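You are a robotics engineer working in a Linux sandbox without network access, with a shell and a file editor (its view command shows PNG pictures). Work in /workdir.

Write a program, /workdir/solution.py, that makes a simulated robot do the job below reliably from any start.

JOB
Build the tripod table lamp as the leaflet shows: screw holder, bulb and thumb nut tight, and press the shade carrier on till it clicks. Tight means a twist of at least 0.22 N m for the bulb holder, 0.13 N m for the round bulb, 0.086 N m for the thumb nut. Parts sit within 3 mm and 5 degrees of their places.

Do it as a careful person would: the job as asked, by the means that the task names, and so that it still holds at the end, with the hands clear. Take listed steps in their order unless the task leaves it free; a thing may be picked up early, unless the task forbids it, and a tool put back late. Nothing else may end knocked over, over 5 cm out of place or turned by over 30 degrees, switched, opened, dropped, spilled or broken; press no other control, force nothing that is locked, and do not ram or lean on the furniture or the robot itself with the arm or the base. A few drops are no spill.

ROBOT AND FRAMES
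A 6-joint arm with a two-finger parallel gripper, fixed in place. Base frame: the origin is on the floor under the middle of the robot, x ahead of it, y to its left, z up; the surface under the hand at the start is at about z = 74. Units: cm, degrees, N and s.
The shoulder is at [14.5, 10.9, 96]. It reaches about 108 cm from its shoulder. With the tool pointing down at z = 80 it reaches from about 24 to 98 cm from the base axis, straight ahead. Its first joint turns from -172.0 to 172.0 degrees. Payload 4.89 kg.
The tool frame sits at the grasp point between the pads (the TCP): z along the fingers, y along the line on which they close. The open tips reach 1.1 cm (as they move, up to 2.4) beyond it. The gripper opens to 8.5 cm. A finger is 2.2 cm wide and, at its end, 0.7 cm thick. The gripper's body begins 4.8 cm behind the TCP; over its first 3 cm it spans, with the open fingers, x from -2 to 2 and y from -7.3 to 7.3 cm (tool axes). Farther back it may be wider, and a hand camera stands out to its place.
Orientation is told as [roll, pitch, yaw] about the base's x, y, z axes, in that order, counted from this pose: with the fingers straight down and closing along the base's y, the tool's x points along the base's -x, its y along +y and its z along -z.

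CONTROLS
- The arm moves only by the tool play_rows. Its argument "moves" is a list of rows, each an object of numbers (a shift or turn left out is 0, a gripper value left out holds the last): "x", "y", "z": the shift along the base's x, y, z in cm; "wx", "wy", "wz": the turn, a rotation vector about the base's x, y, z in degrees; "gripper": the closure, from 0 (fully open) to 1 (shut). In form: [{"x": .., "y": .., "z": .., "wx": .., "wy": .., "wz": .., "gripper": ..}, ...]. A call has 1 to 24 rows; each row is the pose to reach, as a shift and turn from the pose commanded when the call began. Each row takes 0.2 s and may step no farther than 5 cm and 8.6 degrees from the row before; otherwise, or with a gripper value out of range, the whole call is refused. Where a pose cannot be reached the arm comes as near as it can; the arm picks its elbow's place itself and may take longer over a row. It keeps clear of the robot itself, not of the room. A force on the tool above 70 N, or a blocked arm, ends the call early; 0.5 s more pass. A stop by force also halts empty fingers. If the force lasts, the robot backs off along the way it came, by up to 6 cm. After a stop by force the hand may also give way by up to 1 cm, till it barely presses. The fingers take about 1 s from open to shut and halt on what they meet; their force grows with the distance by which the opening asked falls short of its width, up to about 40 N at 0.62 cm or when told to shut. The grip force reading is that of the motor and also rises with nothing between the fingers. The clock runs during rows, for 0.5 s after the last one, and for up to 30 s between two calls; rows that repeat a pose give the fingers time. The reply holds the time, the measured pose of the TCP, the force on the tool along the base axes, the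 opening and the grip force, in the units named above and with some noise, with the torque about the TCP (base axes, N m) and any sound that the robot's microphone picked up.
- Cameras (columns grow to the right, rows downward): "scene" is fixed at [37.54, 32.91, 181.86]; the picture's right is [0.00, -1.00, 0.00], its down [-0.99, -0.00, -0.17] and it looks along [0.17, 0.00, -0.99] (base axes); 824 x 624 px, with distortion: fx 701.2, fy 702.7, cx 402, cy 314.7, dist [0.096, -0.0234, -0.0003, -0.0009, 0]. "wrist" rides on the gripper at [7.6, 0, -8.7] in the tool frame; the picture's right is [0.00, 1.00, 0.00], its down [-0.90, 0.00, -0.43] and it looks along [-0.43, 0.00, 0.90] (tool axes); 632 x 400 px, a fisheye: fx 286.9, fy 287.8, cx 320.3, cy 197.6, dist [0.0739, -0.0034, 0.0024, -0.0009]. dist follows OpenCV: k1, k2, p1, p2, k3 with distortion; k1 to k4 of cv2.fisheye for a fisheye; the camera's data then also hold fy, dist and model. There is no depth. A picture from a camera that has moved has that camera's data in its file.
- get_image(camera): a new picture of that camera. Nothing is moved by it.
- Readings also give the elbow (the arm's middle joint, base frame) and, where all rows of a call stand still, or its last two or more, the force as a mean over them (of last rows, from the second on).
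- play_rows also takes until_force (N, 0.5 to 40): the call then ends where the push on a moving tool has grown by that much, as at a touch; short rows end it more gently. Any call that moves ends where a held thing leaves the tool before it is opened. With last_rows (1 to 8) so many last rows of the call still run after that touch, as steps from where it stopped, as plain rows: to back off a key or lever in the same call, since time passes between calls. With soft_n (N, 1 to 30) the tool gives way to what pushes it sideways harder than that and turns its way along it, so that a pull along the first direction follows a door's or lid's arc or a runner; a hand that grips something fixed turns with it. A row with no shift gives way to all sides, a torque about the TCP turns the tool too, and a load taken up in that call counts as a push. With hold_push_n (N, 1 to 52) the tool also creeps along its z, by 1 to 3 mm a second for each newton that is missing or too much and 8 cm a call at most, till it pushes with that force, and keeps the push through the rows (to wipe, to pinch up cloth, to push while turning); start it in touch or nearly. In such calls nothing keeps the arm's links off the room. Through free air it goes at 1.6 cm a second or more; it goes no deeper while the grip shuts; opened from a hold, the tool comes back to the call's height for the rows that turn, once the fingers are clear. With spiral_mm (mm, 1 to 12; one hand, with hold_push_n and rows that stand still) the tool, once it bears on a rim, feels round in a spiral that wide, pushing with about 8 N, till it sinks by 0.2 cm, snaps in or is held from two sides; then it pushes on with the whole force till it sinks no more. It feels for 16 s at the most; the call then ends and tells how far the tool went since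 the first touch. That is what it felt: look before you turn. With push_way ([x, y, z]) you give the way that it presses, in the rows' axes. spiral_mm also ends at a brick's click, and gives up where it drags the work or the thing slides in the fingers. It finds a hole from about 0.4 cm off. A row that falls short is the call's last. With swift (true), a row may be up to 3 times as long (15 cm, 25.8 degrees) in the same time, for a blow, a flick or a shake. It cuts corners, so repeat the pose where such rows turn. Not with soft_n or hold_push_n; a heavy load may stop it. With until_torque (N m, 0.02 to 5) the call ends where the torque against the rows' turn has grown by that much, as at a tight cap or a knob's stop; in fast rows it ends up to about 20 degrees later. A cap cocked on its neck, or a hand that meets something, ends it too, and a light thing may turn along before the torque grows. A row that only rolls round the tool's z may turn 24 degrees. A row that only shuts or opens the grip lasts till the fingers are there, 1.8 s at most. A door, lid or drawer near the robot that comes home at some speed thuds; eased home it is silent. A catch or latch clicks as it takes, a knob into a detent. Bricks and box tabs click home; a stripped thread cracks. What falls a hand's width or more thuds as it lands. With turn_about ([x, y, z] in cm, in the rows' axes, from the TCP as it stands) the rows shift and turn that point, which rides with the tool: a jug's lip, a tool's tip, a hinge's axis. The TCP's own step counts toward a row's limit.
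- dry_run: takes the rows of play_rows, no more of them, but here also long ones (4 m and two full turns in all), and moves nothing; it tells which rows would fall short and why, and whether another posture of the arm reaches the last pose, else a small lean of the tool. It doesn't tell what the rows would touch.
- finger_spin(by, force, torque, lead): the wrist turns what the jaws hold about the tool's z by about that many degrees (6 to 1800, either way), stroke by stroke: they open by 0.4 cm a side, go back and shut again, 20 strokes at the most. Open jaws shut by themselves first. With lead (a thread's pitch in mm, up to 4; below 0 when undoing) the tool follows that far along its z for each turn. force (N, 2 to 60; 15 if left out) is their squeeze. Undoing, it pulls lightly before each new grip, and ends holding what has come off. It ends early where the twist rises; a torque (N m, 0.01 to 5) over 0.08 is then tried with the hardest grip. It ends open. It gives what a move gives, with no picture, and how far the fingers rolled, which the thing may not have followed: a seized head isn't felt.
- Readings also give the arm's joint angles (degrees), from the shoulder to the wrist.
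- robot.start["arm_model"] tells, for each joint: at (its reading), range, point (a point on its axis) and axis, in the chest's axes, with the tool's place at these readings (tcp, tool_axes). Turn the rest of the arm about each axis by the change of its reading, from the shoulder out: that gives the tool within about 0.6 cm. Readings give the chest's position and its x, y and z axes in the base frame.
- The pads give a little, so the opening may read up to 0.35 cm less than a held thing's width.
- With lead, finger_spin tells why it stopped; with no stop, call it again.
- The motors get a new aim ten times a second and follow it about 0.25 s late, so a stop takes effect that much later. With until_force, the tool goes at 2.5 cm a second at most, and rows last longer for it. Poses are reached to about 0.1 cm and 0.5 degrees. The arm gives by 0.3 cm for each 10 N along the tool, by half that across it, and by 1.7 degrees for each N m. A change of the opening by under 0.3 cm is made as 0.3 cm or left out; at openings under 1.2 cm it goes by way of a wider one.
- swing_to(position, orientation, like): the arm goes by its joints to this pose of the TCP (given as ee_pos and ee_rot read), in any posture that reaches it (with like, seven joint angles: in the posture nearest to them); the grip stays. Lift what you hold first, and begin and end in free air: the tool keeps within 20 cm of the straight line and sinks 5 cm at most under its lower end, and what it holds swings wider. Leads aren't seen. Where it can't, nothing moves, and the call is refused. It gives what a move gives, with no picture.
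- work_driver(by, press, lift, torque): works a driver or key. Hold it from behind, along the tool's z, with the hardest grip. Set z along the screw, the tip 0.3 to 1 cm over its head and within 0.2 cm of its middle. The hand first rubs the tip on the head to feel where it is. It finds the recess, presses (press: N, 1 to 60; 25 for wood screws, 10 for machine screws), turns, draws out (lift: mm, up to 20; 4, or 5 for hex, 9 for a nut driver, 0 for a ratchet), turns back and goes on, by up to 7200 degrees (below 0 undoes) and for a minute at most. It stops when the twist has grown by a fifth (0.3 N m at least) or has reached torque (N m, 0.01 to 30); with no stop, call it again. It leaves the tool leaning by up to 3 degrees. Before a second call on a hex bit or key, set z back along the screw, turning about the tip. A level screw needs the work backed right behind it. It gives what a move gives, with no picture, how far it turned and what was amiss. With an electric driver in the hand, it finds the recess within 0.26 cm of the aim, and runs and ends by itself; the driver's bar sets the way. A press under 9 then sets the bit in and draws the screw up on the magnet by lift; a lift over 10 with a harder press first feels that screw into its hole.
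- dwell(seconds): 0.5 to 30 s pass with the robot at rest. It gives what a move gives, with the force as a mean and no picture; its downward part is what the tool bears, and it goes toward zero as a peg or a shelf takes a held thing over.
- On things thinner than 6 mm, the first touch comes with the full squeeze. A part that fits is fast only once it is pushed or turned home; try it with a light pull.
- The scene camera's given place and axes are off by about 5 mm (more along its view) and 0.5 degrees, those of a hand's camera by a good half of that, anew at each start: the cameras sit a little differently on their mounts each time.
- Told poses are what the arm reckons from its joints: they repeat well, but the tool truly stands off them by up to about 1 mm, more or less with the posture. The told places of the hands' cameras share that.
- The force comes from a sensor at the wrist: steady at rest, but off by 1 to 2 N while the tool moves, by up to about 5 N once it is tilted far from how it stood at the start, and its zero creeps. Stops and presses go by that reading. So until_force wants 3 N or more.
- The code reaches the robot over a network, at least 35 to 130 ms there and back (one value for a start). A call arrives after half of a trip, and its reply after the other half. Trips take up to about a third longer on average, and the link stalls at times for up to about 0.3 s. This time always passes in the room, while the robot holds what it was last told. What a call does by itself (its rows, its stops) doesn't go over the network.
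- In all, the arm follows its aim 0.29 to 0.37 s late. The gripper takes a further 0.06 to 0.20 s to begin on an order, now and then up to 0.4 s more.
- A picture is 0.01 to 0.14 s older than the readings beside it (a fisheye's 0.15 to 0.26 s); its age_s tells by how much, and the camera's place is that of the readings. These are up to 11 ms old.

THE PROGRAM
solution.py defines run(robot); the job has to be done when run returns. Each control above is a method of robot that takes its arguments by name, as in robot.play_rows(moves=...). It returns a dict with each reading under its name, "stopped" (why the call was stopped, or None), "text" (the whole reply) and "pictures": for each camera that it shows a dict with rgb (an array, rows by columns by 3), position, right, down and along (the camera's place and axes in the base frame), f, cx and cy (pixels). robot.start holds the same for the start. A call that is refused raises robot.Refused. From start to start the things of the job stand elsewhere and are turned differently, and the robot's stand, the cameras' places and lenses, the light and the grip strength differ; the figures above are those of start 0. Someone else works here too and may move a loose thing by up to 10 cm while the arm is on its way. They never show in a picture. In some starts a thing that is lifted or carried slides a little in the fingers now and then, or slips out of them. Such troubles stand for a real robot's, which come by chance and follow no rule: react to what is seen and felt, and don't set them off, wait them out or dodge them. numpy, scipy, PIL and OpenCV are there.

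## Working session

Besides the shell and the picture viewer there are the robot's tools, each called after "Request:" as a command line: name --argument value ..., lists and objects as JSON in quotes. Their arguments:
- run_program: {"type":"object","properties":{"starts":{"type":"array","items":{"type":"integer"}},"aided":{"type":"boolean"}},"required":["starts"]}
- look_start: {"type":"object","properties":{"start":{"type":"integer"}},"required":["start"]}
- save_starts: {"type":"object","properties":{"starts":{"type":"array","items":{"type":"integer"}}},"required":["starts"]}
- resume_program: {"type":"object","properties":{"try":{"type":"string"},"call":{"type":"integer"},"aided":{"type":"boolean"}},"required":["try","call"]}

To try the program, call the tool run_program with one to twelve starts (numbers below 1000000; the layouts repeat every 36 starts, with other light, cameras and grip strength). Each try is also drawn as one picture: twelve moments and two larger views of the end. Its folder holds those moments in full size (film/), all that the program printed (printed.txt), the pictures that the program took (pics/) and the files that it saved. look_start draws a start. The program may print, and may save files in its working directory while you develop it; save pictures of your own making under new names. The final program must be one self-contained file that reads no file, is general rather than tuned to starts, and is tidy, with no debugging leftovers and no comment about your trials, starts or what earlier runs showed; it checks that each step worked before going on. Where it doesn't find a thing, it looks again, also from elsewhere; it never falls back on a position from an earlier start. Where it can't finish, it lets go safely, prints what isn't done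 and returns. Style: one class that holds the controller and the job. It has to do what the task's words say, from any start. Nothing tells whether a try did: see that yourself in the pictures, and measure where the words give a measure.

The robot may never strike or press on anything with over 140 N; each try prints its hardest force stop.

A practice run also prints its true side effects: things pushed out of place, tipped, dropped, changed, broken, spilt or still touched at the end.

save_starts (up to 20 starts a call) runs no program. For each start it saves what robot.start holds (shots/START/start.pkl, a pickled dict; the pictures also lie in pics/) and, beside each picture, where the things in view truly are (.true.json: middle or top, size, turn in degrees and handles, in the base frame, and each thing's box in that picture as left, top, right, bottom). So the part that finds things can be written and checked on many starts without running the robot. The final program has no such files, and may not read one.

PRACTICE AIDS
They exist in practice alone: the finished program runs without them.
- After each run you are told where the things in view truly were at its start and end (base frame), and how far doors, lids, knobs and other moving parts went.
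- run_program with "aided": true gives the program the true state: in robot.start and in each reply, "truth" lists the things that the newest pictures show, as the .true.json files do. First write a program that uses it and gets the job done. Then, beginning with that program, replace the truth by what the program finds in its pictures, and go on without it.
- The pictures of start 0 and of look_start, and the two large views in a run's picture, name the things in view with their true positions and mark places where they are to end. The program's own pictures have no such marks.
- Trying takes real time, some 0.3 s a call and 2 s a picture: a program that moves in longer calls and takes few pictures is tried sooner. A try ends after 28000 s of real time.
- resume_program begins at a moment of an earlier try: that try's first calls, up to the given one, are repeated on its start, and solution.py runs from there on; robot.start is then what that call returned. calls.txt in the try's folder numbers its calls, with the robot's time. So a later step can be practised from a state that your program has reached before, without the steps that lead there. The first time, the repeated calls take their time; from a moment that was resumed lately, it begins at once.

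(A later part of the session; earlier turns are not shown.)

```bash
cd /workdir && cat src/d_arm.py src/e_grasps.py
```

```text
# ---------------------------------------------------------------- arm and clearance

BODY_CORNER, BODY_RADIUS, SELF_MARGIN = (14.0, -6.5), 20.0, 3.0


def arm_layout(start):
    """Link lengths and joint ranges, read from the arm's own description."""
    model = start["arm_model"]
    point = np.array(model["point"]) + start["chest position"]
    tcp = np.array(model["tcp"]) + start["chest position"]
    side = heading(model["at"][0] + 90)
    flat = point - np.outer((point - point[0]) @ side, side)
    return dict(
        base=point[0],
        upper=np.linalg.norm(flat[3] - flat[1]),
        fore=np.linalg.norm(flat[4] - flat[3]),
        link=np.linalg.norm(flat[6] - flat[5] + np.array(model["axis"][6]) * ((flat[5] - flat[6]) @ model["axis"][6])),
        hand=(tcp - point[5]) @ model["axis"][6],
        offset=(point[5] - point[0]) @ side,
        limits=np.delete(np.array(model["range"]), 2, axis=0))


def arm_chain(arm, q):
    """Tool pose at these joint angles, and the corner points of the arm."""
    out, side = heading(q[0]), heading(q[0] + 90)
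    a, b, c, d = np.radians([q[1], q[1] + q[2], q[1] + q[2] - q[3], q[4]])
    elbow = arm["base"] + arm["upper"] * (np.sin(a) * out + np.cos(a) * Z)
    first = elbow + arm["fore"] * (np.sin(b) * out + np.cos(b) * Z)
    link = np.cos(c) * out - np.sin(c) * Z
    second = first + arm["offset"] * side
    third = second + arm["link"] * link
    z = np.cos(d) * side - np.sin(d) * (np.sin(c) * out + np.cos(c) * Z)
    x = turn(z, q[5]) @ -link
    tool = frame(np.column_stack([x, np.cross(z, x), z]), third + arm["hand"] * z)
    return tool, (elbow, first, second, third)


def arm_joints(arm, tool):
    """Joint angles for a tool pose, elbow up and well within all limits, or None."""
    z = tool[:3, 2]
    third = tool[:3, 3] - arm["hand"] * z - arm["base"]
    radius = np.hypot(*third[:2])
    if radius < 1.7 * arm["offset"]:
        return None
    q1 = bearing(third) - np.degrees(np.arcsin(arm["offset"] / radius))
    out, side = heading(q1), heading(q1 + 90)
    pitch = np.arctan2(-z @ out, -z[2])
    link = np.cos(pitch) * out - np.sin(pitch) * Z
    first = third - arm["link"] * link
    reach, rise, a, b = first @ out, first[2], arm["upper"], arm["fore"]
    bend = (reach ** 2 + rise ** 2 - a * a - b * b) / (2 * a * b)
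    if not np.cos(np.radians(160)) < bend < np.cos(np.radians(14)):
        return None
    q3 = np.arccos(bend)
    q2 = np.arctan2(reach, rise) - np.arctan2(b * np.sin(q3), a + b * bend)
    q6 = np.arctan2(np.cross(-link, tool[:3, 0]) @ z, -link @ tool[:3, 0])
    q = np.r_[q1, np.degrees([q2, q3, q2 + q3 - pitch, np.arccos(np.clip(z @ side, -1, 1)), q6])]
    inside = np.all(q > arm["limits"][:, 0] + 3) and np.all(q < arm["limits"][:, 1] - 3)
    return q if inside and 15 < q[4] < 143 else None


def finger_reach(gap):
    """How far the finger tips stand beyond the TCP at this opening."""
    return 1.1 + 5.75 * (np.sqrt(1 - ((gap / 2 - 0.57) / 5.75) ** 2) - 0.765)


def beads(a, b, radius, step=None):
    """A row of spheres (x, y, z, radius) that covers a capsule."""
    n = int(np.ceil(np.linalg.norm(np.subtract(b, a)) / (step or radius))) + 1
    return np.c_[np.linspace(a, b, n), np.full(n, radius)]


@functools.lru_cache(maxsize=None)
def hand_spheres(gap):
    """Spheres that fill the hand, in the tool frame."""
    end, half = finger_reach(gap), gap / 2
    swing = np.radians(40) - np.arcsin((half - 0.57) / 5.75)
    crank = (3.06 + 3.15 * np.cos(swing) + 0.38 * np.sin(swing), -8.35 + 3.15 * np.sin(swing) - 0.38 * np.cos(swing))
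    knuckle, hinge = (half + 2.55, end - 5.1), (half + 0.75, end - 4.45)
    links = [((half + 0.38, end - 0.33), (half + 0.38, end - 3.75), 0.38, (-0.77, 0, 0.77)),
             ((half + 0.75, end - 3.5), knuckle, 0.55, (-0.55, 0.55)),
             (knuckle, crank, 0.6, (-0.8, 0.8)),
             (crank, (3.06, -8.35), 0.7, (0,)),
             (hinge, (1.32, -7.75), 0.6, (-1.35, 0, 1.35))]
    rows = [beads((x, s * a[0], a[1]), (x, s * b[0], b[1]), radius, 0.7)
            for a, b, radius, offsets in links for x in offsets for s in (-1, 1)]
    rows += [beads((0, -1.8, -7.0), (0, 1.8, -7.0), 2.1), beads((0, 0, -10.5), (0, 0, -20), 4.1, 2),
             beads((3, 0, -12), (6.5, 0, -10.7), 1.0), beads((8.2, 0, -10), (8.2, 0, -10), 2.3)]
    rows += [beads((x, y, -8.6), (x, y, -11.2), 1.2) for x in (-4.2, -5.5) for y in (-0.7, 0.7)]
    return np.vstack(rows)


def robot_spheres(arm, q, gap, load=None):
    """Spheres that fill the arm, the hand and its load, and how much nearer the robot may come to itself."""
    tool, (elbow, first, second, third) = arm_chain(arm, q)
    side = second - first
    hand = hand_spheres(round(gap, 1))
    hand = hand if load is None else np.vstack([hand, load])
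    hand = np.c_[apply(tool, hand[:, :3]), hand[:, 3]]
    links = np.vstack([beads(arm["base"] + side, elbow + side, 6.0), beads(elbow, first, 5.0)])
    leeway = min((cdist(hand[:, :3], links[:, :3]) - links[:, 3] - hand[:, 3:]).min() - SELF_MARGIN,
                 *((end[:2] - BODY_CORNER).max() for end in (elbow, elbow + side)),
                 *(np.hypot(*(joint - arm["base"])[:2]) - BODY_RADIUS for joint in (first, second, third)))
    return np.vstack([hand, links[4:], beads(first - 0.15 * side, second, 5.0, 3),
                      beads(second - 0.2 * (third - second), third, 4.7, 3),
                      beads(third - 2 * tool[:3, 2], third + 4 * tool[:3, 2], 4.7, 3)]), leeway


def straight(start, end, step):
    """Poses along a straight line, no more than `step` cm and 7 degrees apart."""
    way = difference(start, end)
    n = int(max(np.linalg.norm(way[:3]) / step, np.linalg.norm(way[3:]) / 7)) + 1
    return [moved(start, way * (i + 1) / n) for i in range(n)]


def joint_distance(a, b):
    """The most, in cm, that the tool can travel between two sets of joint angles."""
    return abs(b - a) @ [1.7, 1.5, 1.1, 0.6, 0.6, 0.4]


def joint_steps(a, b):
    """Joint angles from a to b in steps that move the tool by less than a row may."""
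    return np.linspace(a, b, int(joint_distance(a, b) / 4) + 2)[1:]


def cheapest_path(lengths, surcharge):
    """Nodes on the cheapest way from node 0 to node 1; a link's surcharge is worked out only when it is wanted."""
    priced = set()
    while True:
        total, before = csgraph.dijkstra(lengths, indices=0, return_predecessors=True)
        if total[1] == np.inf:
            return None
        path = [1]
        while path[0]:
            path.insert(0, before[path[0]])
        links = list(zip(path, path[1:]))
        unpriced = [link for link in links[-1:] + links if link not in priced]
        if not unpriced:
            return path
        priced.add(unpriced[0])
        lengths[unpriced[0]] += surcharge(*unpriced[0])


def thinned(start, poses):
    """Leaves out the poses that a row of at most 4 cm and 7.5 degrees can pass over."""
    kept = [start]
    for pose, following in zip(poses, poses[1:]):
        if not alike(kept[-1], following, 4, 7.5):
            kept.append(pose)
    return kept[1:] + poses[-1:]


def backed(tool, distance):
    return shifted(tool, -distance * tool[:3, 2])


def leaning(azimuth, tilt, roll=0):
    """Orientation of a tool that points down, leant towards an azimuth, then rolled."""
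    return turn(Z, azimuth) @ turn(Y, -tilt) @ turn(Z, roll) @ TOOL_DOWN


# ---------------------------------------------------------------- grasps and seats

# Round parts: width between the pads, and how low on the part the finger tips go.
ROUND_GRIPS = {"foot": (0.98, 14.6), "hub": (5.7, 0.35), "holder": (4.46, 1.2), "bulb": (3.85, GLOBE_HEIGHT - 1.2),
               "shade": (2.36, 9.82), "nut": (2.66, 0.55)}

# The width and the height at which they are taken when they lie on the side, and when they stand on the head.
UPSET_GRIPS = {"hub": ((5.7, 1.0), (5.7, 1.0)), "holder": ((4.46, 2.1), (5.6, 0.2)), "nut": ((2.66, 1.15), (2.66, 1.0))}


def seat_on(base, height, entry, looks, beside=0.0, travel=0.0):
    """How a part goes onto its base: its height there when set down, how far it enters, the heights above
    that at which to look, how far beside the hole to feel for the rim, and its way when screwed or pressed."""
    return SimpleNamespace(base=base, height=height, entry=entry, looks=looks, beside=beside, travel=travel)


SEATS = {"leg": seat_on("foot", SOCKET_FLOOR + LEG_HALF, 1.4, (3.0,), 1.2),
         "hub": seat_on("foot", 13.0, 2.0, (5.0,)),
         "holder": seat_on("hub", 2.4, 0.8, (3.0,), 0.9, 0.4),
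         "bulb": seat_on("holder", 2.85, 0.7, (2.8,), 1.25, 0.8),
         "carrier": seat_on("holder", 1.3, 2.05, (9.0, 3.2), travel=0.9),
         "shade": seat_on("carrier", SADDLE_TOP - BOSS_BOTTOM, 2.0, (13.0, 4.0)),
         "nut": seat_on("shade", BOSS_TOP + 0.53, 0.27, (2.4,), 0.7, 0.53)}
STAND_SEAT = seat_on("stand", STAND_FLOOR, 1.6, (3.5,), 1.35)
SEAT_YAWS = {"carrier": range(30, 360, 60), "shade": range(60, 360, 120)}

# Shifts in cm along and across the hand camera's line of sight by which a part feels for its hole, in turn.
PROBES = sorted(((0.11 * i, 0.11 * j) for i in range(-3, 4) for j in range(-2, 3) if np.hypot(i, 1.5 * j) < 3.4),
                key=lambda step: np.hypot(step[0], 1.5 * step[1]))
LEG_PROBES = ((-0.45, -0.3), (-1.05, -0.3), (0.15, -0.3), (-0.6, -0.7))
LEG_TILT = 21

# Screwed parts: the thread's pitch in mm, the twist in N m to which they are tightened, and how far in cm
# the hand bears down meanwhile, so that what lies beneath doesn't turn along.
THREADS = {"holder": (1.5, 0.33, 0.5), "bulb": (2.6, 0.2, 0.25), "nut": (0.85, 0.15, 0.45)}


def grasp(rot, tips, width, cost=0.0):
    """A hold on a part: the tool's pose in the part's frame, with the finger tips' middle at `tips`."""
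    return dict(pose=frame(rot, tips - rot[:, 2] * finger_reach(width)), width=width, opening=width + 1.3, cost=cost)


def tool_axes(z, y):
    return np.column_stack([np.cross(y, z), y, z])


def round_grasps(kind, tilts):
    width, low = ROUND_GRIPS[kind]
    for tilt, azimuth in itertools.product(tilts, range(0, 360, 20)):
        rot = leaning(azimuth, tilt)
        inset = 1.1 - min(abs(tilt) / 40, 0.5)
        corner = Z * low - np.sign(tilt or 1) * inset * heading(azimuth)
        yield grasp(rot, corner - np.sign(tilt or 1) * 1.1 * rot[:, 0], width, abs(tilt) / 40)


def upset_grasps(thing, turning):
    """Holds across a round part that lies on its side or head; those for turning it over lean half the way."""
    up, kind = thing["pose"][2, :3], thing["kind"]
    on_head = up[2] < -0.7
    width, height = UPSET_GRIPS[kind][int(on_head)]
    tilts = ((135, 128, 142) if on_head else (45, 52, 59, 38)) if turning else range(45, 181, 15)
    for tilt, azimuth, flip, past in itertools.product(tilts, range(0, 360, 20), (0, 180), (0.8, 0.45, 0.15)):
        rot = leaning(azimuth, tilt, flip)
        if rot[:, 2] @ up < -0.55 and abs(rot[:, 1] @ up) < 0.2:
            yield grasp(rot, Z * height + past * rot[:, 2], width, 1.8 - past + rot[:, 2] @ up + 3 * abs(rot[:, 1] @ up))


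def leg_grasps(leg, final):
    """Holds on a lying leg's slanted middle; the final ones lean so that it can be stood up."""
    middle = unit([LEG_OFFSET, 0, -LEG_KINK])
    up = max((side * face for face in (Y, np.cross(middle, Y)) for side in (1, -1)), key=lambda face: leg["pose"][2, :3] @ face)
    width = 2 * (LEG_WIDTH if up[1] else LEG_THICK)
    choices = [(50, 1.0, 0), (56, 1.5, 0.15), (60, 2.0, 0.3)]
    if not final:
        choices = [(slope, offset + np.sign(slope - 90), abs(slope - 90) / 40 + abs(offset) / 6)
                   for slope in (89, 75, 60, 45, 105, 120, 135) for offset in (0, 2, -2, 3.6, -3.6)]
    for end, (slope, offset, cost) in itertools.product((1, -1), choices):
        along = end * middle
        z = np.cos(np.radians(slope)) * along - np.sin(np.radians(slope)) * up
        rot = tool_axes(z, np.cross(up, along))
        rot = rot if rot[:, 0] @ along > 0 else tool_axes(z, -rot[:, 1])
        hold = grasp(rot, along * offset - 0.5 * up + np.sign(90 - slope) * 1.1 * rot[:, 0], width, cost)
        yield hold
        if not final:
            yield dict(hold, opening=width + 0.7, cost=cost + 0.8)


def lying_bulb_grasps(bulb, final):
    """Holds on the globe; the final ones lean towards the cap, so that the bulb can be stood up."""
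    up = bulb["pose"][2, :3]
    across = unit(np.cross(up, Z))
    pitches = (28, 18, 38) if final else range(-50, 51, 10)
    for pitch, yaw, roll, flip in itertools.product(pitches, (0, 15, -15), (0,) if final else (0, 12, -12, 22, -22), (1, -1)):
        y = turn(up, yaw) @ across
        spin = turn(np.cross(y, up), roll)
        rot = spin @ tool_axes(turn(y, pitch) @ -up, flip * y)
        past = 1.1 - abs(roll) / 35 - max(abs(pitch) - 30, 0) / 80
        cost = abs(pitch - 28 * final) / 50 + abs(yaw) / 40 + abs(roll) / 20 + 0.3 * final * (rot[2, 0] > 0)
        yield grasp(rot, Z * GLOBE_HEIGHT + past * rot[:, 2], ROUND_GRIPS["bulb"][0], cost)


def carrier_grasps(carrier, final):
    """Holds across both wires, or across the ring where the wires lie one above the other."""
    up = carrier["pose"][2, :3]
    roll = np.degrees(np.arcsin(np.clip(up[0], -1, 1))) * np.sign(up[1])
    if not lies(carrier):
        holds = [(X, 6.0, 1.0, 5.66, 0)]
    elif abs(roll) > 32:
        holds = [(unit(np.cross(up, Z)), 0.9, 1.0, 5.36, 0)]
    else:
        holds = [(heading(-share * roll), height, past + abs(share * roll) / 35, 5.28 * heading(share * roll)[0] + 0.38,
                  share + 1.1 - past)
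                 for share, height in ((0, 4.5), (0, 3.5), (0.25, 3.3), (0.5, 3.3), (0.65, 2.6)) for past in (1.1, 0.85, 0.6)]
    slopes = (75, 65, 85, 55, 45) if final else range(45, 150, 10)
    for (y, height, past, width, cost), slope, side, flip in itertools.product(holds, slopes, (1, -1), (1, -1)):
        rot = tool_axes(turn(side * y, slope) @ -Z, flip * y)
        awkward = abs(slope - (75 if final else 100)) / 60 + 0.4 * final * (rot[2, 0] > 0)
        if rot[:, 2] @ up < -0.1:
            yield grasp(rot, Z * height + past * rot[:, 2], width, cost + awkward)


def grasps(thing, final):
    """Holds by which a part can be fitted (final), or just carried to a better place."""
    kind = thing["kind"]
    if kind == "leg":
        return list(leg_grasps(thing, final))
    if kind == "carrier":
        return list(carrier_grasps(thing, final))
    if kind == "bulb" and lies(thing):
        return list(lying_bulb_grasps(thing, final))
    if kind in UPSET_GRIPS and upset(thing):
        return list(upset_grasps(thing, final))
    if not final:
        return list(round_grasps(kind, (0, 12, 24, 34, -24, -36, -48)))
    return list(round_grasps(kind, {"shade": (0, 8, 16, 24), "hub": (0, 10, 20)}.get(kind, (0,))))


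def seat_poses(kind, seat, foot_yaw=0, taken=()):
    """Poses that a part may take on its base, in the base's frame, in which the foot is turned by `foot_yaw`."""
    if kind != "leg":
        return [frame(turn(Z, foot_yaw + yaw), Z * seat.height) for yaw in SEAT_YAWS.get(kind, range(0, 360, 20))]
    upright = [frame(turn(Z, a), heading(a) * (SOCKET_RADIUS - LEG_OFFSET) + Z * seat.height) for a in (0, 120, 240)]
    return [pose @ frame(turn(Y, flip)) for pose in upright for flip in (0, 180)
            if all(np.linalg.norm(pose[:3, 3] - spot) > 2 for spot in taken)]


def leading_corner(pose, hold):
    """The corner of an upright leg's lower end that is farthest from the hand and the rod, and the two ways to it."""
    ahead, outward = pose[:3, 1] * (1 if hold["pose"][1, 2] > 0 else -1), pose[:3, 0] * np.sign(pose[2, 2])
    return tip(part("leg", pose)) + LEG_THICK * ahead + LEG_WIDTH * outward, ahead, outward


def above(kind, place, hold, lift):
    """Tool pose that holds a part over its place; an upright leg is tilted over its leading corner."""
    tool = place @ hold["pose"]
    if kind == "leg" and abs(place[2, 2]) > 0.9:
        corner, ahead, outward = leading_corner(place, hold)
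        tool = frame(turn(np.cross(Z, ahead + outward), LEG_TILT), corner) @ shifted(tool, -corner)
    return shifted(tool, lift * Z)


def standing_leg_grasps(leg):
    """Holds from above on the two faces of a leg that stands in its socket."""
    upright = turn(Y, 90 - 90 * np.sign(leg["pose"][2, 2]))
    return [dict(grasp(upright @ leaning(azimuth, 0), upright @ [-0.8, 0, 2.9], 2 * LEG_THICK), opening=3.8) for azimuth in (0, 180)]
```

```bash
cd /workdir && sed -n 1,470p src/f_job.py
```

```text
# ---------------------------------------------------------------- the controller and the job

TABLE_LEVEL = 74.0
KIT = {"foot": 1, "shade": 1, "leg": 3, "hub": 1, "holder": 1, "stand": 1, "bulb": 1, "carrier": 1, "nut": 1}
STACK = ("hub", "holder", "bulb", "carrier", "shade", "nut")
ROW_KEYS = ("x", "y", "z", "wx", "wy", "wz")
BARE, SCANT, AMPLE = 0.15, 0.35, 1.5


class LampBuilder:
    """Drives the arm and builds the lamp. A step that fails raises RuntimeError and is tried again."""

    def __init__(self, robot):
        self.robot = robot
        self.arm = arm_layout(robot.start)
        self.level = TABLE_LEVEL
        self.mount, self.calibrated, self.colour = frame(), False, None
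        self.field = self.table = None
        self.things, self.built, self.barred, self.fallen = [], [], [], set()
        self.held = self.hold = self.doubted = None
        self.surveys = 0
        self.read(robot.start)

    # ------------------------------------------------------------ moving

    def read(self, reply):
        self.reply = reply
        self.tool = frame(Rotation.from_euler("xyz", reply["ee_rot"], degrees=True).as_matrix() @ TOOL_DOWN, reply["ee_pos"])
        self.joints = np.delete(reply["joint angles"], 2)
        self.gap = reply["finger_gap"]
        if self.held and self.held["kind"] == "foot":
            self.shift_lamp(self.tool @ inverse(self.hold["pose"]))
        elif self.held:
            self.held["pose"] = self.tool @ inverse(self.hold["pose"])

    def check_hold(self):
        if self.held and (self.gap < self.hold["empty"] or "left the tool" in (self.reply["stopped"] or "")):
            thing, self.held = self.held, None
            self.lose(thing, "slipped out of the fingers")

    def follow(self, poses, **options):
        """Plays tool poses in turn. Returns False if a touch that was asked for ended the move."""
        for first in range(0, len(poses), 23):
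            batch = poses[first:first + 23]
            rows = [dict(zip(ROW_KEYS, map(float, difference(self.tool, pose)))) for pose in batch]
            self.read(self.robot.play_rows(moves=rows + rows[-1:], **options))
            self.check_hold()
            if self.reply["stopped"] and options:
                return False
            if self.reply["stopped"] or not alike(self.tool, batch[-1], 1.2, 4):
                raise RuntimeError(f"a move ended short ({self.reply['stopped'] or 'out of reach'})")
        return True

    def line(self, goal, step=2.0, **options):
        return self.follow(straight(self.tool, goal, step), **options)

    def settle(self, goal):
        """Goes to a near pose and corrects what is left over."""
        for _ in range(3):
            self.line(goal, 1.0)
            if alike(self.tool, goal, 0.04, 0.35):
                break

    def set_gap(self, gap):
        self.read(self.robot.play_rows(moves=[dict(gripper=float(np.clip(1 - gap / 8.5, 0, 1)))] * 2))

    def pause(self):
        self.read(self.robot.dwell(seconds=0.5))
        self.check_hold()

    def go(self, goal):
        path = self.route(goal)
        if path is None:
            raise RuntimeError("no free way for the arm")
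        self.follow(path)

    # ------------------------------------------------------------ planning

    def all(self, kind):
        return [thing for thing in self.things if thing["kind"] == kind]

    def one(self, kind):
        """A part of this kind, a loose one if there is any."""
        found = sorted(self.all(kind), key=lambda thing: (self.is_built(thing), thing is not self.held))
        if not found:
            raise RuntimeError(f"the {kind} wasn't found")
        return found[0]

    def is_built(self, thing):
        return any(thing is other for other in self.built)

    def others(self, *left_out):
        return [thing for thing in self.things if not any(thing is other for other in left_out)]

    def clearance(self, spheres, things):
        """Least distance of spheres from the room's obstacles and from these parts."""
        points, radii = spheres[:, :3], spheres[:, 3]
        least = 3.0
        if self.field is not None:
            cells = (points - [*AREA[0], self.level]).T
            least = min(least, (ndimage.map_coordinates(self.field, cells, order=1, mode="nearest") - radii).min())
        for thing in things:
            least = min(least, (part_distance(thing, points, radii + least) - radii).min())
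        return least

    def room_at(self, joints, gap, things, load=None, floor=0.1):
        """Clearance of the whole arm; below zero also if it comes too near itself, or nearer to the table than `floor`."""
        if joints is None:
            return -np.inf
        spheres, leeway = robot_spheres(self.arm, joints, gap, load)
        leeway = min(leeway, (spheres[:, 2] - spheres[:, 3]).min() - self.level - floor)
        return min(leeway if leeway < 0 else np.inf, self.clearance(spheres, things))

    def room(self, stations, things, floor=0.1):
        """Least clearance over tool poses, each with its opening."""
        joints = [arm_joints(self.arm, tool) for tool, _ in stations]
        least = -np.inf if any(q is None for q in joints) else np.inf
        for q, (_, gap) in zip(joints, stations):
            if least > 0:
                least = min(least, self.room_at(q, gap, things, floor=floor))
        return least

    def load(self):
        return placed_spheres(part(self.held["kind"], inverse(self.hold["pose"]))) if self.held else None

    def waypoints(self, goal):
        """Poses by which a move may go: over and behind its two ends, and high over the table between them."""
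        for end in (self.tool, goal):
            outward = heading(bearing(end[:3, 3] - self.arm["base"]))
            aside = np.cross(Z, outward)
            yield from (backed(end, 7), shifted(end, 5 * Z))
            for height, shift in itertools.product((12, 21.5, 28, 35, 42), (0 * Z, -9 * outward, -18 * outward, 7 * outward,
                                                                           10 * aside, -10 * aside)):
                if self.level + height > end[2, 3] - 6:
                    yield shifted(end, shift + Z * max(self.level + height - end[2, 3], 0))
        first, last = (bearing(end[:3, 3] - self.arm["base"]) for end in (self.tool, goal))
        for azimuth, radius, height in itertools.product(np.linspace(first, last, 3), (40, 52, 66), (34, 45)):
            yield self.lookout(azimuth, radius, 0, height)

    def route(self, goal):
        """Tool poses that lead to a goal over everything in the way, or None."""
        things, load = self.others(self.held), self.load()
        nodes = [self.joints] + [arm_joints(self.arm, pose) for pose in (goal, *self.waypoints(goal))]
        if nodes[1] is None:
            return None
        nodes = np.array([q for q in nodes if q is not None])
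        spots = np.array([arm_chain(self.arm, q)[0][:3, 3] for q in nodes])

        @remembered
        def room(q):
            return self.room_at(q, self.gap, things, load, 1.0)

        def surcharge(a, b):
            """Nothing for ample room all the way, much for scant room; near a tight end less is asked."""
            charge = 0
            for q in joint_steps(nodes[a], nodes[b])[::-1]:
                ranges = np.linalg.norm(spots[:2] - arm_chain(self.arm, q)[0][:3, 3], axis=1)
                ends = np.array([room(nodes[0]), room(nodes[1])])
                if room(q) < min(0.5, *(ends - 0.2 + (0.04 + np.clip(-0.15 * ends, 0, 0.25)) * ranges)):
                    return np.inf
                charge = max(charge, 100 * (min(AMPLE, *(ends + 0.12 * ranges)) - room(q)))
            return charge

        lengths = joint_distance(nodes, nodes[:, None]) + 12
        high = spots[:, 2] > self.level + (11 if self.held else 21)
        lengths[(cdist(spots[:, :2], spots[:, :2]) > 11) & ~np.outer(high, high)] = np.inf
        path = cheapest_path(lengths, surcharge)
        if path is None:
            return None
        steps = [q for a, b in zip(path, path[1:]) for q in joint_steps(nodes[a], nodes[b])]
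        return thinned(self.tool, [arm_chain(self.arm, q)[0] for q in steps[:-1]] + [goal])

    def pick_room(self, thing, hold, things, floor=0.1):
        tool = thing["pose"] @ hold["pose"]
        if any(alike(tool, barred, 0.8, 14) for barred in self.barred):
            return -np.inf
        room = self.room([(tool, hold["opening"]), (tool, hold["width"]), (backed(tool, 3), hold["opening"]),
                          (backed(tool, 6), hold["opening"]), (shifted(tool, 4 * Z), hold["width"])], things, floor)
        for gap in (hold["opening"], hold["width"] + 0.7) if room > 0 else ():
            hand = hand_spheres(round(gap, 1))
            if (shape_distance(SHAPES[thing["kind"]], apply(hold["pose"], hand[:, :3])) - hand[:, 3]).min() < 0.05:
                return -np.inf
        return room

    def plan(self, thing, holds, goals=(), lift=0, things=None, least=SCANT):
        """The best pair of a hold and one of the goals, as (hold, goal's index), or None."""
        things = [other for other in (self.things if things is None else things) if other is not thing]

        @remembered
        def strain(tool):
            joints = arm_joints(self.arm, tool) if tool[2, 2] < 0.1 else None
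            return np.inf if joints is None else (joints[5] / 250) ** 2 + max(30 - joints[2], 0) / 30

        @remembered
        def pick_room(i):
            return AMPLE if thing is self.held else self.pick_room(thing, holds[i], things)

        @remembered
        def place_room(tool, over, width):
            return self.room([(tool, width + 0.8), (over, width), (backed(tool, 3), width + 0.8),
                              (backed(tool, 7), width + 0.8)], things)

        options = []
        for i, hold in enumerate(holds):
            cost = hold["cost"] + strain(thing["pose"] @ hold["pose"])
            if cost < np.inf:
                options += [(cost + strain(goal @ hold["pose"]), i, j) for j, goal in enumerate(goals)] or [(cost, i, None)]
        best, choice = -np.inf, None
        for cost, i, j in sorted(options, key=lambda option: option[0]):
            if 2 * AMPLE - cost <= best:
                break
            room = min(AMPLE, pick_room(i))
            if room > least and room + AMPLE - cost > best:
                there = AMPLE if j is None else min(AMPLE, place_room(
                    goals[j] @ holds[i]["pose"], above(thing["kind"], goals[j], holds[i], lift), holds[i]["width"]))
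                if there > least and room + there - cost > best:
                    best, choice = room + there - cost, (holds[i], j)
        return choice

    # ------------------------------------------------------------ looking

    def look(self):
        self.pause()
        view = make_view(self.robot.get_image(camera="wrist")["pictures"]["wrist"], self.tool, self.gap)
        aim(view, self.mount, 0.1 if self.calibrated else 0.8)
        if self.colour is not None:
            develop(view, self.colour)
        return view

    def lookout(self, azimuth, radius, roll, height=36):
        """A tool pose from which the camera overlooks the table."""
        return frame(leaning(azimuth, 6, roll), self.arm["base"] * [1, 1, 0] + heading(azimuth) * radius + Z * (self.level + height))

    def tour(self, poses):
        """Pictures from those of the poses that the arm can safely reach."""
        views = []
        for pose in poses:
            clear = self.room_at(arm_joints(self.arm, pose), self.gap, self.others(self.held), self.load()) > AMPLE
            path = self.route(pose) if clear else None
            if path:
                self.follow(path)
                if not self.held and self.gap < 8 and self.room_at(self.joints, 8.5, self.things) > AMPLE:
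                    self.set_gap(8.5)
                views.append(self.look())
                if self.held:
                    blot(views[-1], views[-1]["mask"], placed_spheres(self.held))
        return views

    def chart(self, views, guessed=()):
        heights, self.table = obstacle_heights(views, [*self.others(self.held), *guessed], self.level, self.arm["base"])
        self.field = distance_field(heights)

    def survey(self):
        """Looks over the table from near the robot and from farther out, finds the parts and charts the rest."""
        shift = (0, 6, -5, 3)[self.surveys % 4]
        self.surveys += 1
        views = self.tour([self.lookout(azimuth - abs(shift), 46, 4 * shift) for azimuth in (70, 45, 20, -5)])
        if self.colour is None and views:
            self.colour = table_colour(views, self.level)
            for view in views:
                develop(view, self.colour)
            self.chart(views)
        views += self.tour([self.lookout(azimuth + shift, 62 + shift, 80 * (-1) ** i, 34 + 4 * bool(self.built))
                            for i, azimuth in enumerate(range(-10, 101, 12))])
        if len(views) < 3:
            raise RuntimeError("too few places to look from")
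        if not self.calibrated:
            self.find_camera(views)
            self.chart(views)
            views += self.calibrate(views)
        self.find_parts(views)
        self.chart(views)

    def find_camera(self, views):
        """A first correction of the camera's mount from how the foot shows; finds the tall parts with it."""
        results = []
        for foot in proposals("foot", colour_slices(views, self.level), self.level, 4):
            for view in views:
                aim(view, self.mount, 0.8)
            near = best_views(foot, views, 10)
            if len(near) > 2:
                face_sockets(foot, near)
                change = adjust([foot], near, *resting_slack(foot), (1.5, 1.2, 0.8, 0.5, 0.3, 0.2), (), MOUNT_SLACK)
                results.append((score([foot], near), change, foot))
        merit, change, foot = max(results, key=lambda result: result[0], default=(0, None, None))
        if merit < SEEN:
            raise RuntimeError("the foot wasn't found")
        self.mount = self.mount @ change
        for view in views:
            aim(view, self.mount, 0.4)
        self.things = [foot] + detect("shade", 1, views, colour_slices(views, self.level), self.level, [foot])

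    def close_views(self, spot, ranges, ways):
        """Pictures of a spot with the hand rolled, tilted and turned aside in these ways, each from as near as is safe."""
        azimuth, views = bearing(spot - self.arm["base"]), []
        for roll, tilt, side in ways:
            rot = leaning(azimuth + side, tilt, roll)
            poses = [frame(rot, spot - rot @ (CAMERA_PLACE + unit([-0.25, 0, 0.97]) * far)) for far in ranges]
            views += self.tour([pose for pose in poses if self.room([(pose, self.gap)], self.others(self.held)) > 2.5][:1])
        return views

    def calibrate(self, views):
        """Corrects the camera's mount from close views of the foot, and returns those."""
        foot = self.one("foot")
        close = self.close_views(foot["pose"][:3, 3] + 4 * Z, (22, 26, 30, 35), (
            (-100, 15, 0), (-60, 30, -35), (0, 25, 0), (0, -8, 0), (60, 30, 35), (100, 15, 0), (155, 50, 0)))
        change = adjust([foot], close + best_views(foot, views, 6), *resting_slack(foot, level=0.06),
                        (0.6, 0.4, 0.3, 0.2, 0.15, 0.12), self.things, MOUNT_SLACK)
        shares = [agreement(foot, view, self.things) for view in close]
        if len(close) < 3 or any(share < SEEN and count > 30 for share, count in shares):
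            raise RuntimeError("the foot isn't where it was seen")
        self.mount, self.calibrated = self.mount @ change, True
        for view in views + close:
            aim(view, self.mount)
        return close

    def find_parts(self, views):
        """Checks the known parts against new views and searches for those that are missing."""
        loose = [thing for thing in self.others(self.held, *self.built) if thing["kind"] != "foot"]
        slices = functools.lru_cache(maxsize=None)(lambda: colour_slices(views, self.level))
        for foot in self.all("foot"):
            if not self.refit(foot, best_views(foot, views, 5)):
                found = detect("foot", 1, views, slices(), self.level, [])
                if not found:
                    raise RuntimeError("the foot wasn't found again")
                change = wrap(bearing(found[0]["pose"][:3, 0]) - bearing(foot["pose"][:3, 0]), 120)
                self.shift_lamp(frame(turn(Z, change) @ foot["pose"][:3, :3], found[0]["pose"][:3, 3]))
        gone = [thing for thing in loose if thing.get("lost") or not self.refit(thing, best_views(thing, views, 5))]
        self.things = self.others(*gone)
        for kind, count in KIT.items():
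            missing = count - sum(thing is not self.doubted for thing in self.all(kind))
            found = detect(kind, missing, views, slices(), self.level, self.others(self.held)) if missing else []
            if kind not in self.fallen:
                self.things, missing, found = self.things + found, missing - len(found), []
            if missing:
                self.chart(views, found)
                self.search(found + suspects(kind, views, slices(), self.level, self.others(self.held) + found), missing, views)
            if len(self.all(kind)) > count:
                self.things = self.others(self.doubted)
                self.built = [thing for thing in self.built if thing is not self.doubted]
        self.doubted = None

    def search(self, guesses, missing, views):
        """Looks from close by at the places where missing parts may lie, any way up."""
        for guess in guesses:
            if missing:
                self.things.append(guess)
                try:
                    close = self.close_views(centre(guess), (21, 25, 30), ((-90, 10, 0), (0, 5, 0), (90, 10, 0), (150, 45, 0)))
                finally:
                    self.things.pop()
                merit, thing = identify(guess, close + best_views(guess, views, max(4 - len(close), 0)),
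                                        self.others(self.held), self.level)
                if merit > FOUND:
                    self.things.append(thing)
                    missing -= 1

    def lose(self, thing, trouble):
        """Gives up the step; a loose part will be searched for anew."""
        if thing["kind"] != "foot" and not self.is_built(thing):
            thing["lost"] = True
            self.fallen.add(thing["kind"])
        raise RuntimeError(f"the {thing['kind']} {trouble}")

    def shift_lamp(self, pose):
        """Gives the foot a new pose, and all that is built on it too."""
        foot = self.one("foot")
        for thing in self.built:
            thing["pose"] = pose @ inverse(foot["pose"]) @ thing["pose"]
        foot["pose"] = pose

    def refit(self, thing, views, freedom=None):
        """Measures anew where a thing is, the foot with all that is on it; False if the views don't show it there."""
        group = [thing] + self.built * (thing["kind"] == "foot")
        before = [member["pose"] for member in group]
        about, slack = freedom or resting_slack(thing, 0.5, 0.08 * (thing["kind"] == "foot"))
        adjust(group, views, about, slack, (0.5, 0.35, 0.25, 0.15, 0.12), self.things)
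        if any(score(members, views, self.things) > SEEN for members in ([thing], group)):
            return True
        for member, pose in zip(group, before):
            member["pose"] = pose
        return False

    def pads(self):
        """The frame between the pads about which a held part can pivot."""
        return self.tool @ frame(pos=Z * (finger_reach(self.gap) - 0.8))

    def measure_hold(self, view):
        """Measures how the held part sits in the fingers, also if it has slid there."""
        thing, others, pads = self.held, self.others(self.held), self.pads()
        lean, trials = 1.0 if thing["kind"] in ("leg", "bulb", "carrier") else 0.15, []
        for x, z, tilt in [(0, 0, 0), *itertools.product((0, -0.5, 0.5), (0, 0.5), (0, -8, 8))]:
            trial = part(thing["kind"], pads @ twist((x, 0, z, 0, tilt, 0)) @ inverse(pads) @ thing["pose"])
            slack = (0.4, 0.05, 0.3, 0.5, 6, 0.5) if trials else (0.1, 0.05, 0.04, lean / 2, lean, 0.4)
            adjust([trial], [view], pads, slack, (0.35, 0.25, 0.15, 0.12), others)
            trials.append((agreement(trial, view, others)[0] + 0.1 * (not trials), trial["pose"]))
            if trials[0][0] > 0.75:
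                break
        merit, pose = max(trials, key=lambda trial: trial[0])
        if merit > SEEN:
            thing["pose"], self.hold["pose"] = pose, inverse(pose) @ self.tool

    def measure_tip(self, view, rise):
        """Measures the hold once more, now that a touch has shown the part's lower end to be higher by `rise`."""
        thing = self.held
        sight = tip(thing) - view["pose"][:3, 3]
        beyond = rise - np.clip(rise, -0.06, 0.06)
        thing["pose"] = shifted(thing["pose"], sight * [1, 1, 0] * beyond / sight[2] + rise * Z)
        lean = 1.0 if thing["kind"] == "bulb" else 0.15
        adjust([thing], [view], frame(turn(Z, bearing(self.tool[:3, 1]) - 90), tip(thing)),
               (0.08, 0.06, 0.02, lean / 2, 3 * lean, lean), (0.25, 0.15, 0.12), self.others(thing))
        self.hold["pose"] = inverse(thing["pose"]) @ self.tool

    # ------------------------------------------------------------ handling

    def approach(self, thing, hold):
        """Looks at a part from close by and brings the open fingers round it."""
        if abs(self.gap - hold["opening"]) > 0.3:
            self.set_gap(hold["opening"])
        self.go(backed(thing["pose"] @ hold["pose"], 6))
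        if not self.refit(self.one("foot") if self.is_built(thing) else thing, [self.look()]):
            self.lose(thing, "isn't where it was")
        tool = thing["pose"] @ hold["pose"]
        if self.pick_room(thing, hold, self.others(thing, *self.built * (thing["kind"] == "foot")), -0.05) < 0.1:
            raise RuntimeError(f"the {thing['kind']} doesn't lie as it seemed")
        self.line(backed(tool, 3))
        if not self.line(tool, 0.4, until_force=6):
            self.barred.append(tool)
            self.line(backed(tool, 6))
            self.lose(thing, "couldn't be reached, as the fingers met something")
        self.settle(tool)

    def grip(self, thing, width):
        """Shuts the fingers, gently on the bulb, and checks that the part is between them."""
        self.set_gap(width - 0.55 if thing["kind"] == "bulb" else 0)
        if not -0.4 < self.gap - width < 0.3:
            self.let_go(width + 1.3)
            self.lose(thing, "isn't between the fingers")

    def pick(self, thing, hold, lift=4.0):
        self.approach(thing, hold)
        self.grip(thing, hold["width"])
        offset = (inverse(self.tool) @ thing["pose"] @ hold["pose"])[:3, 3] * [1, 0, 1]
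        empty = self.gap - 0.25 if thing["kind"] == "bulb" else self.gap / 2
        self.held, self.hold = thing, dict(hold, pose=hold["pose"] @ frame(pos=-offset), empty=empty, rest=thing["pose"])
        self.line(shifted(self.tool, lift * Z), 1.0)

    def let_go(self, gap, back=6.0):
        self.held = None
        self.set_gap(gap)
        self.line(backed(self.tool, back), 1.0)

    def set_down(self, goal):
        """Puts the held part on the table."""
        thing = self.held
        self.go(shifted(goal @ self.hold["pose"], 4 * Z))
        self.measure_hold(self.look())
        tool = goal @ self.hold["pose"]
        self.line(shifted(tool, 0.8 * Z), 1.0)
        self.line(shifted(tool, -0.4 * Z), 0.15, until_force=4)
        self.let_go(self.hold["width"] + 1.2)
        thing["pose"], thing["askew"] = goal, False
        if not self.refit(thing, [self.look()]):
            self.lose(thing, "didn't stay where it was put")

    def spots(self, start, radius, things, reach=(40, 78)):
        """Places on the table with so much free room round them, nearest to `start` first."""
        cells = grid(1.0, self.level + 1)[::2, ::2][ndimage.distance_transform_edt(self.table)[::2, ::2] > radius]
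        ranges = np.linalg.norm((cells - self.arm["base"])[:, :2], axis=1)
        cells = cells[(ranges > reach[0]) & (ranges < reach[1])].astype(float)
```

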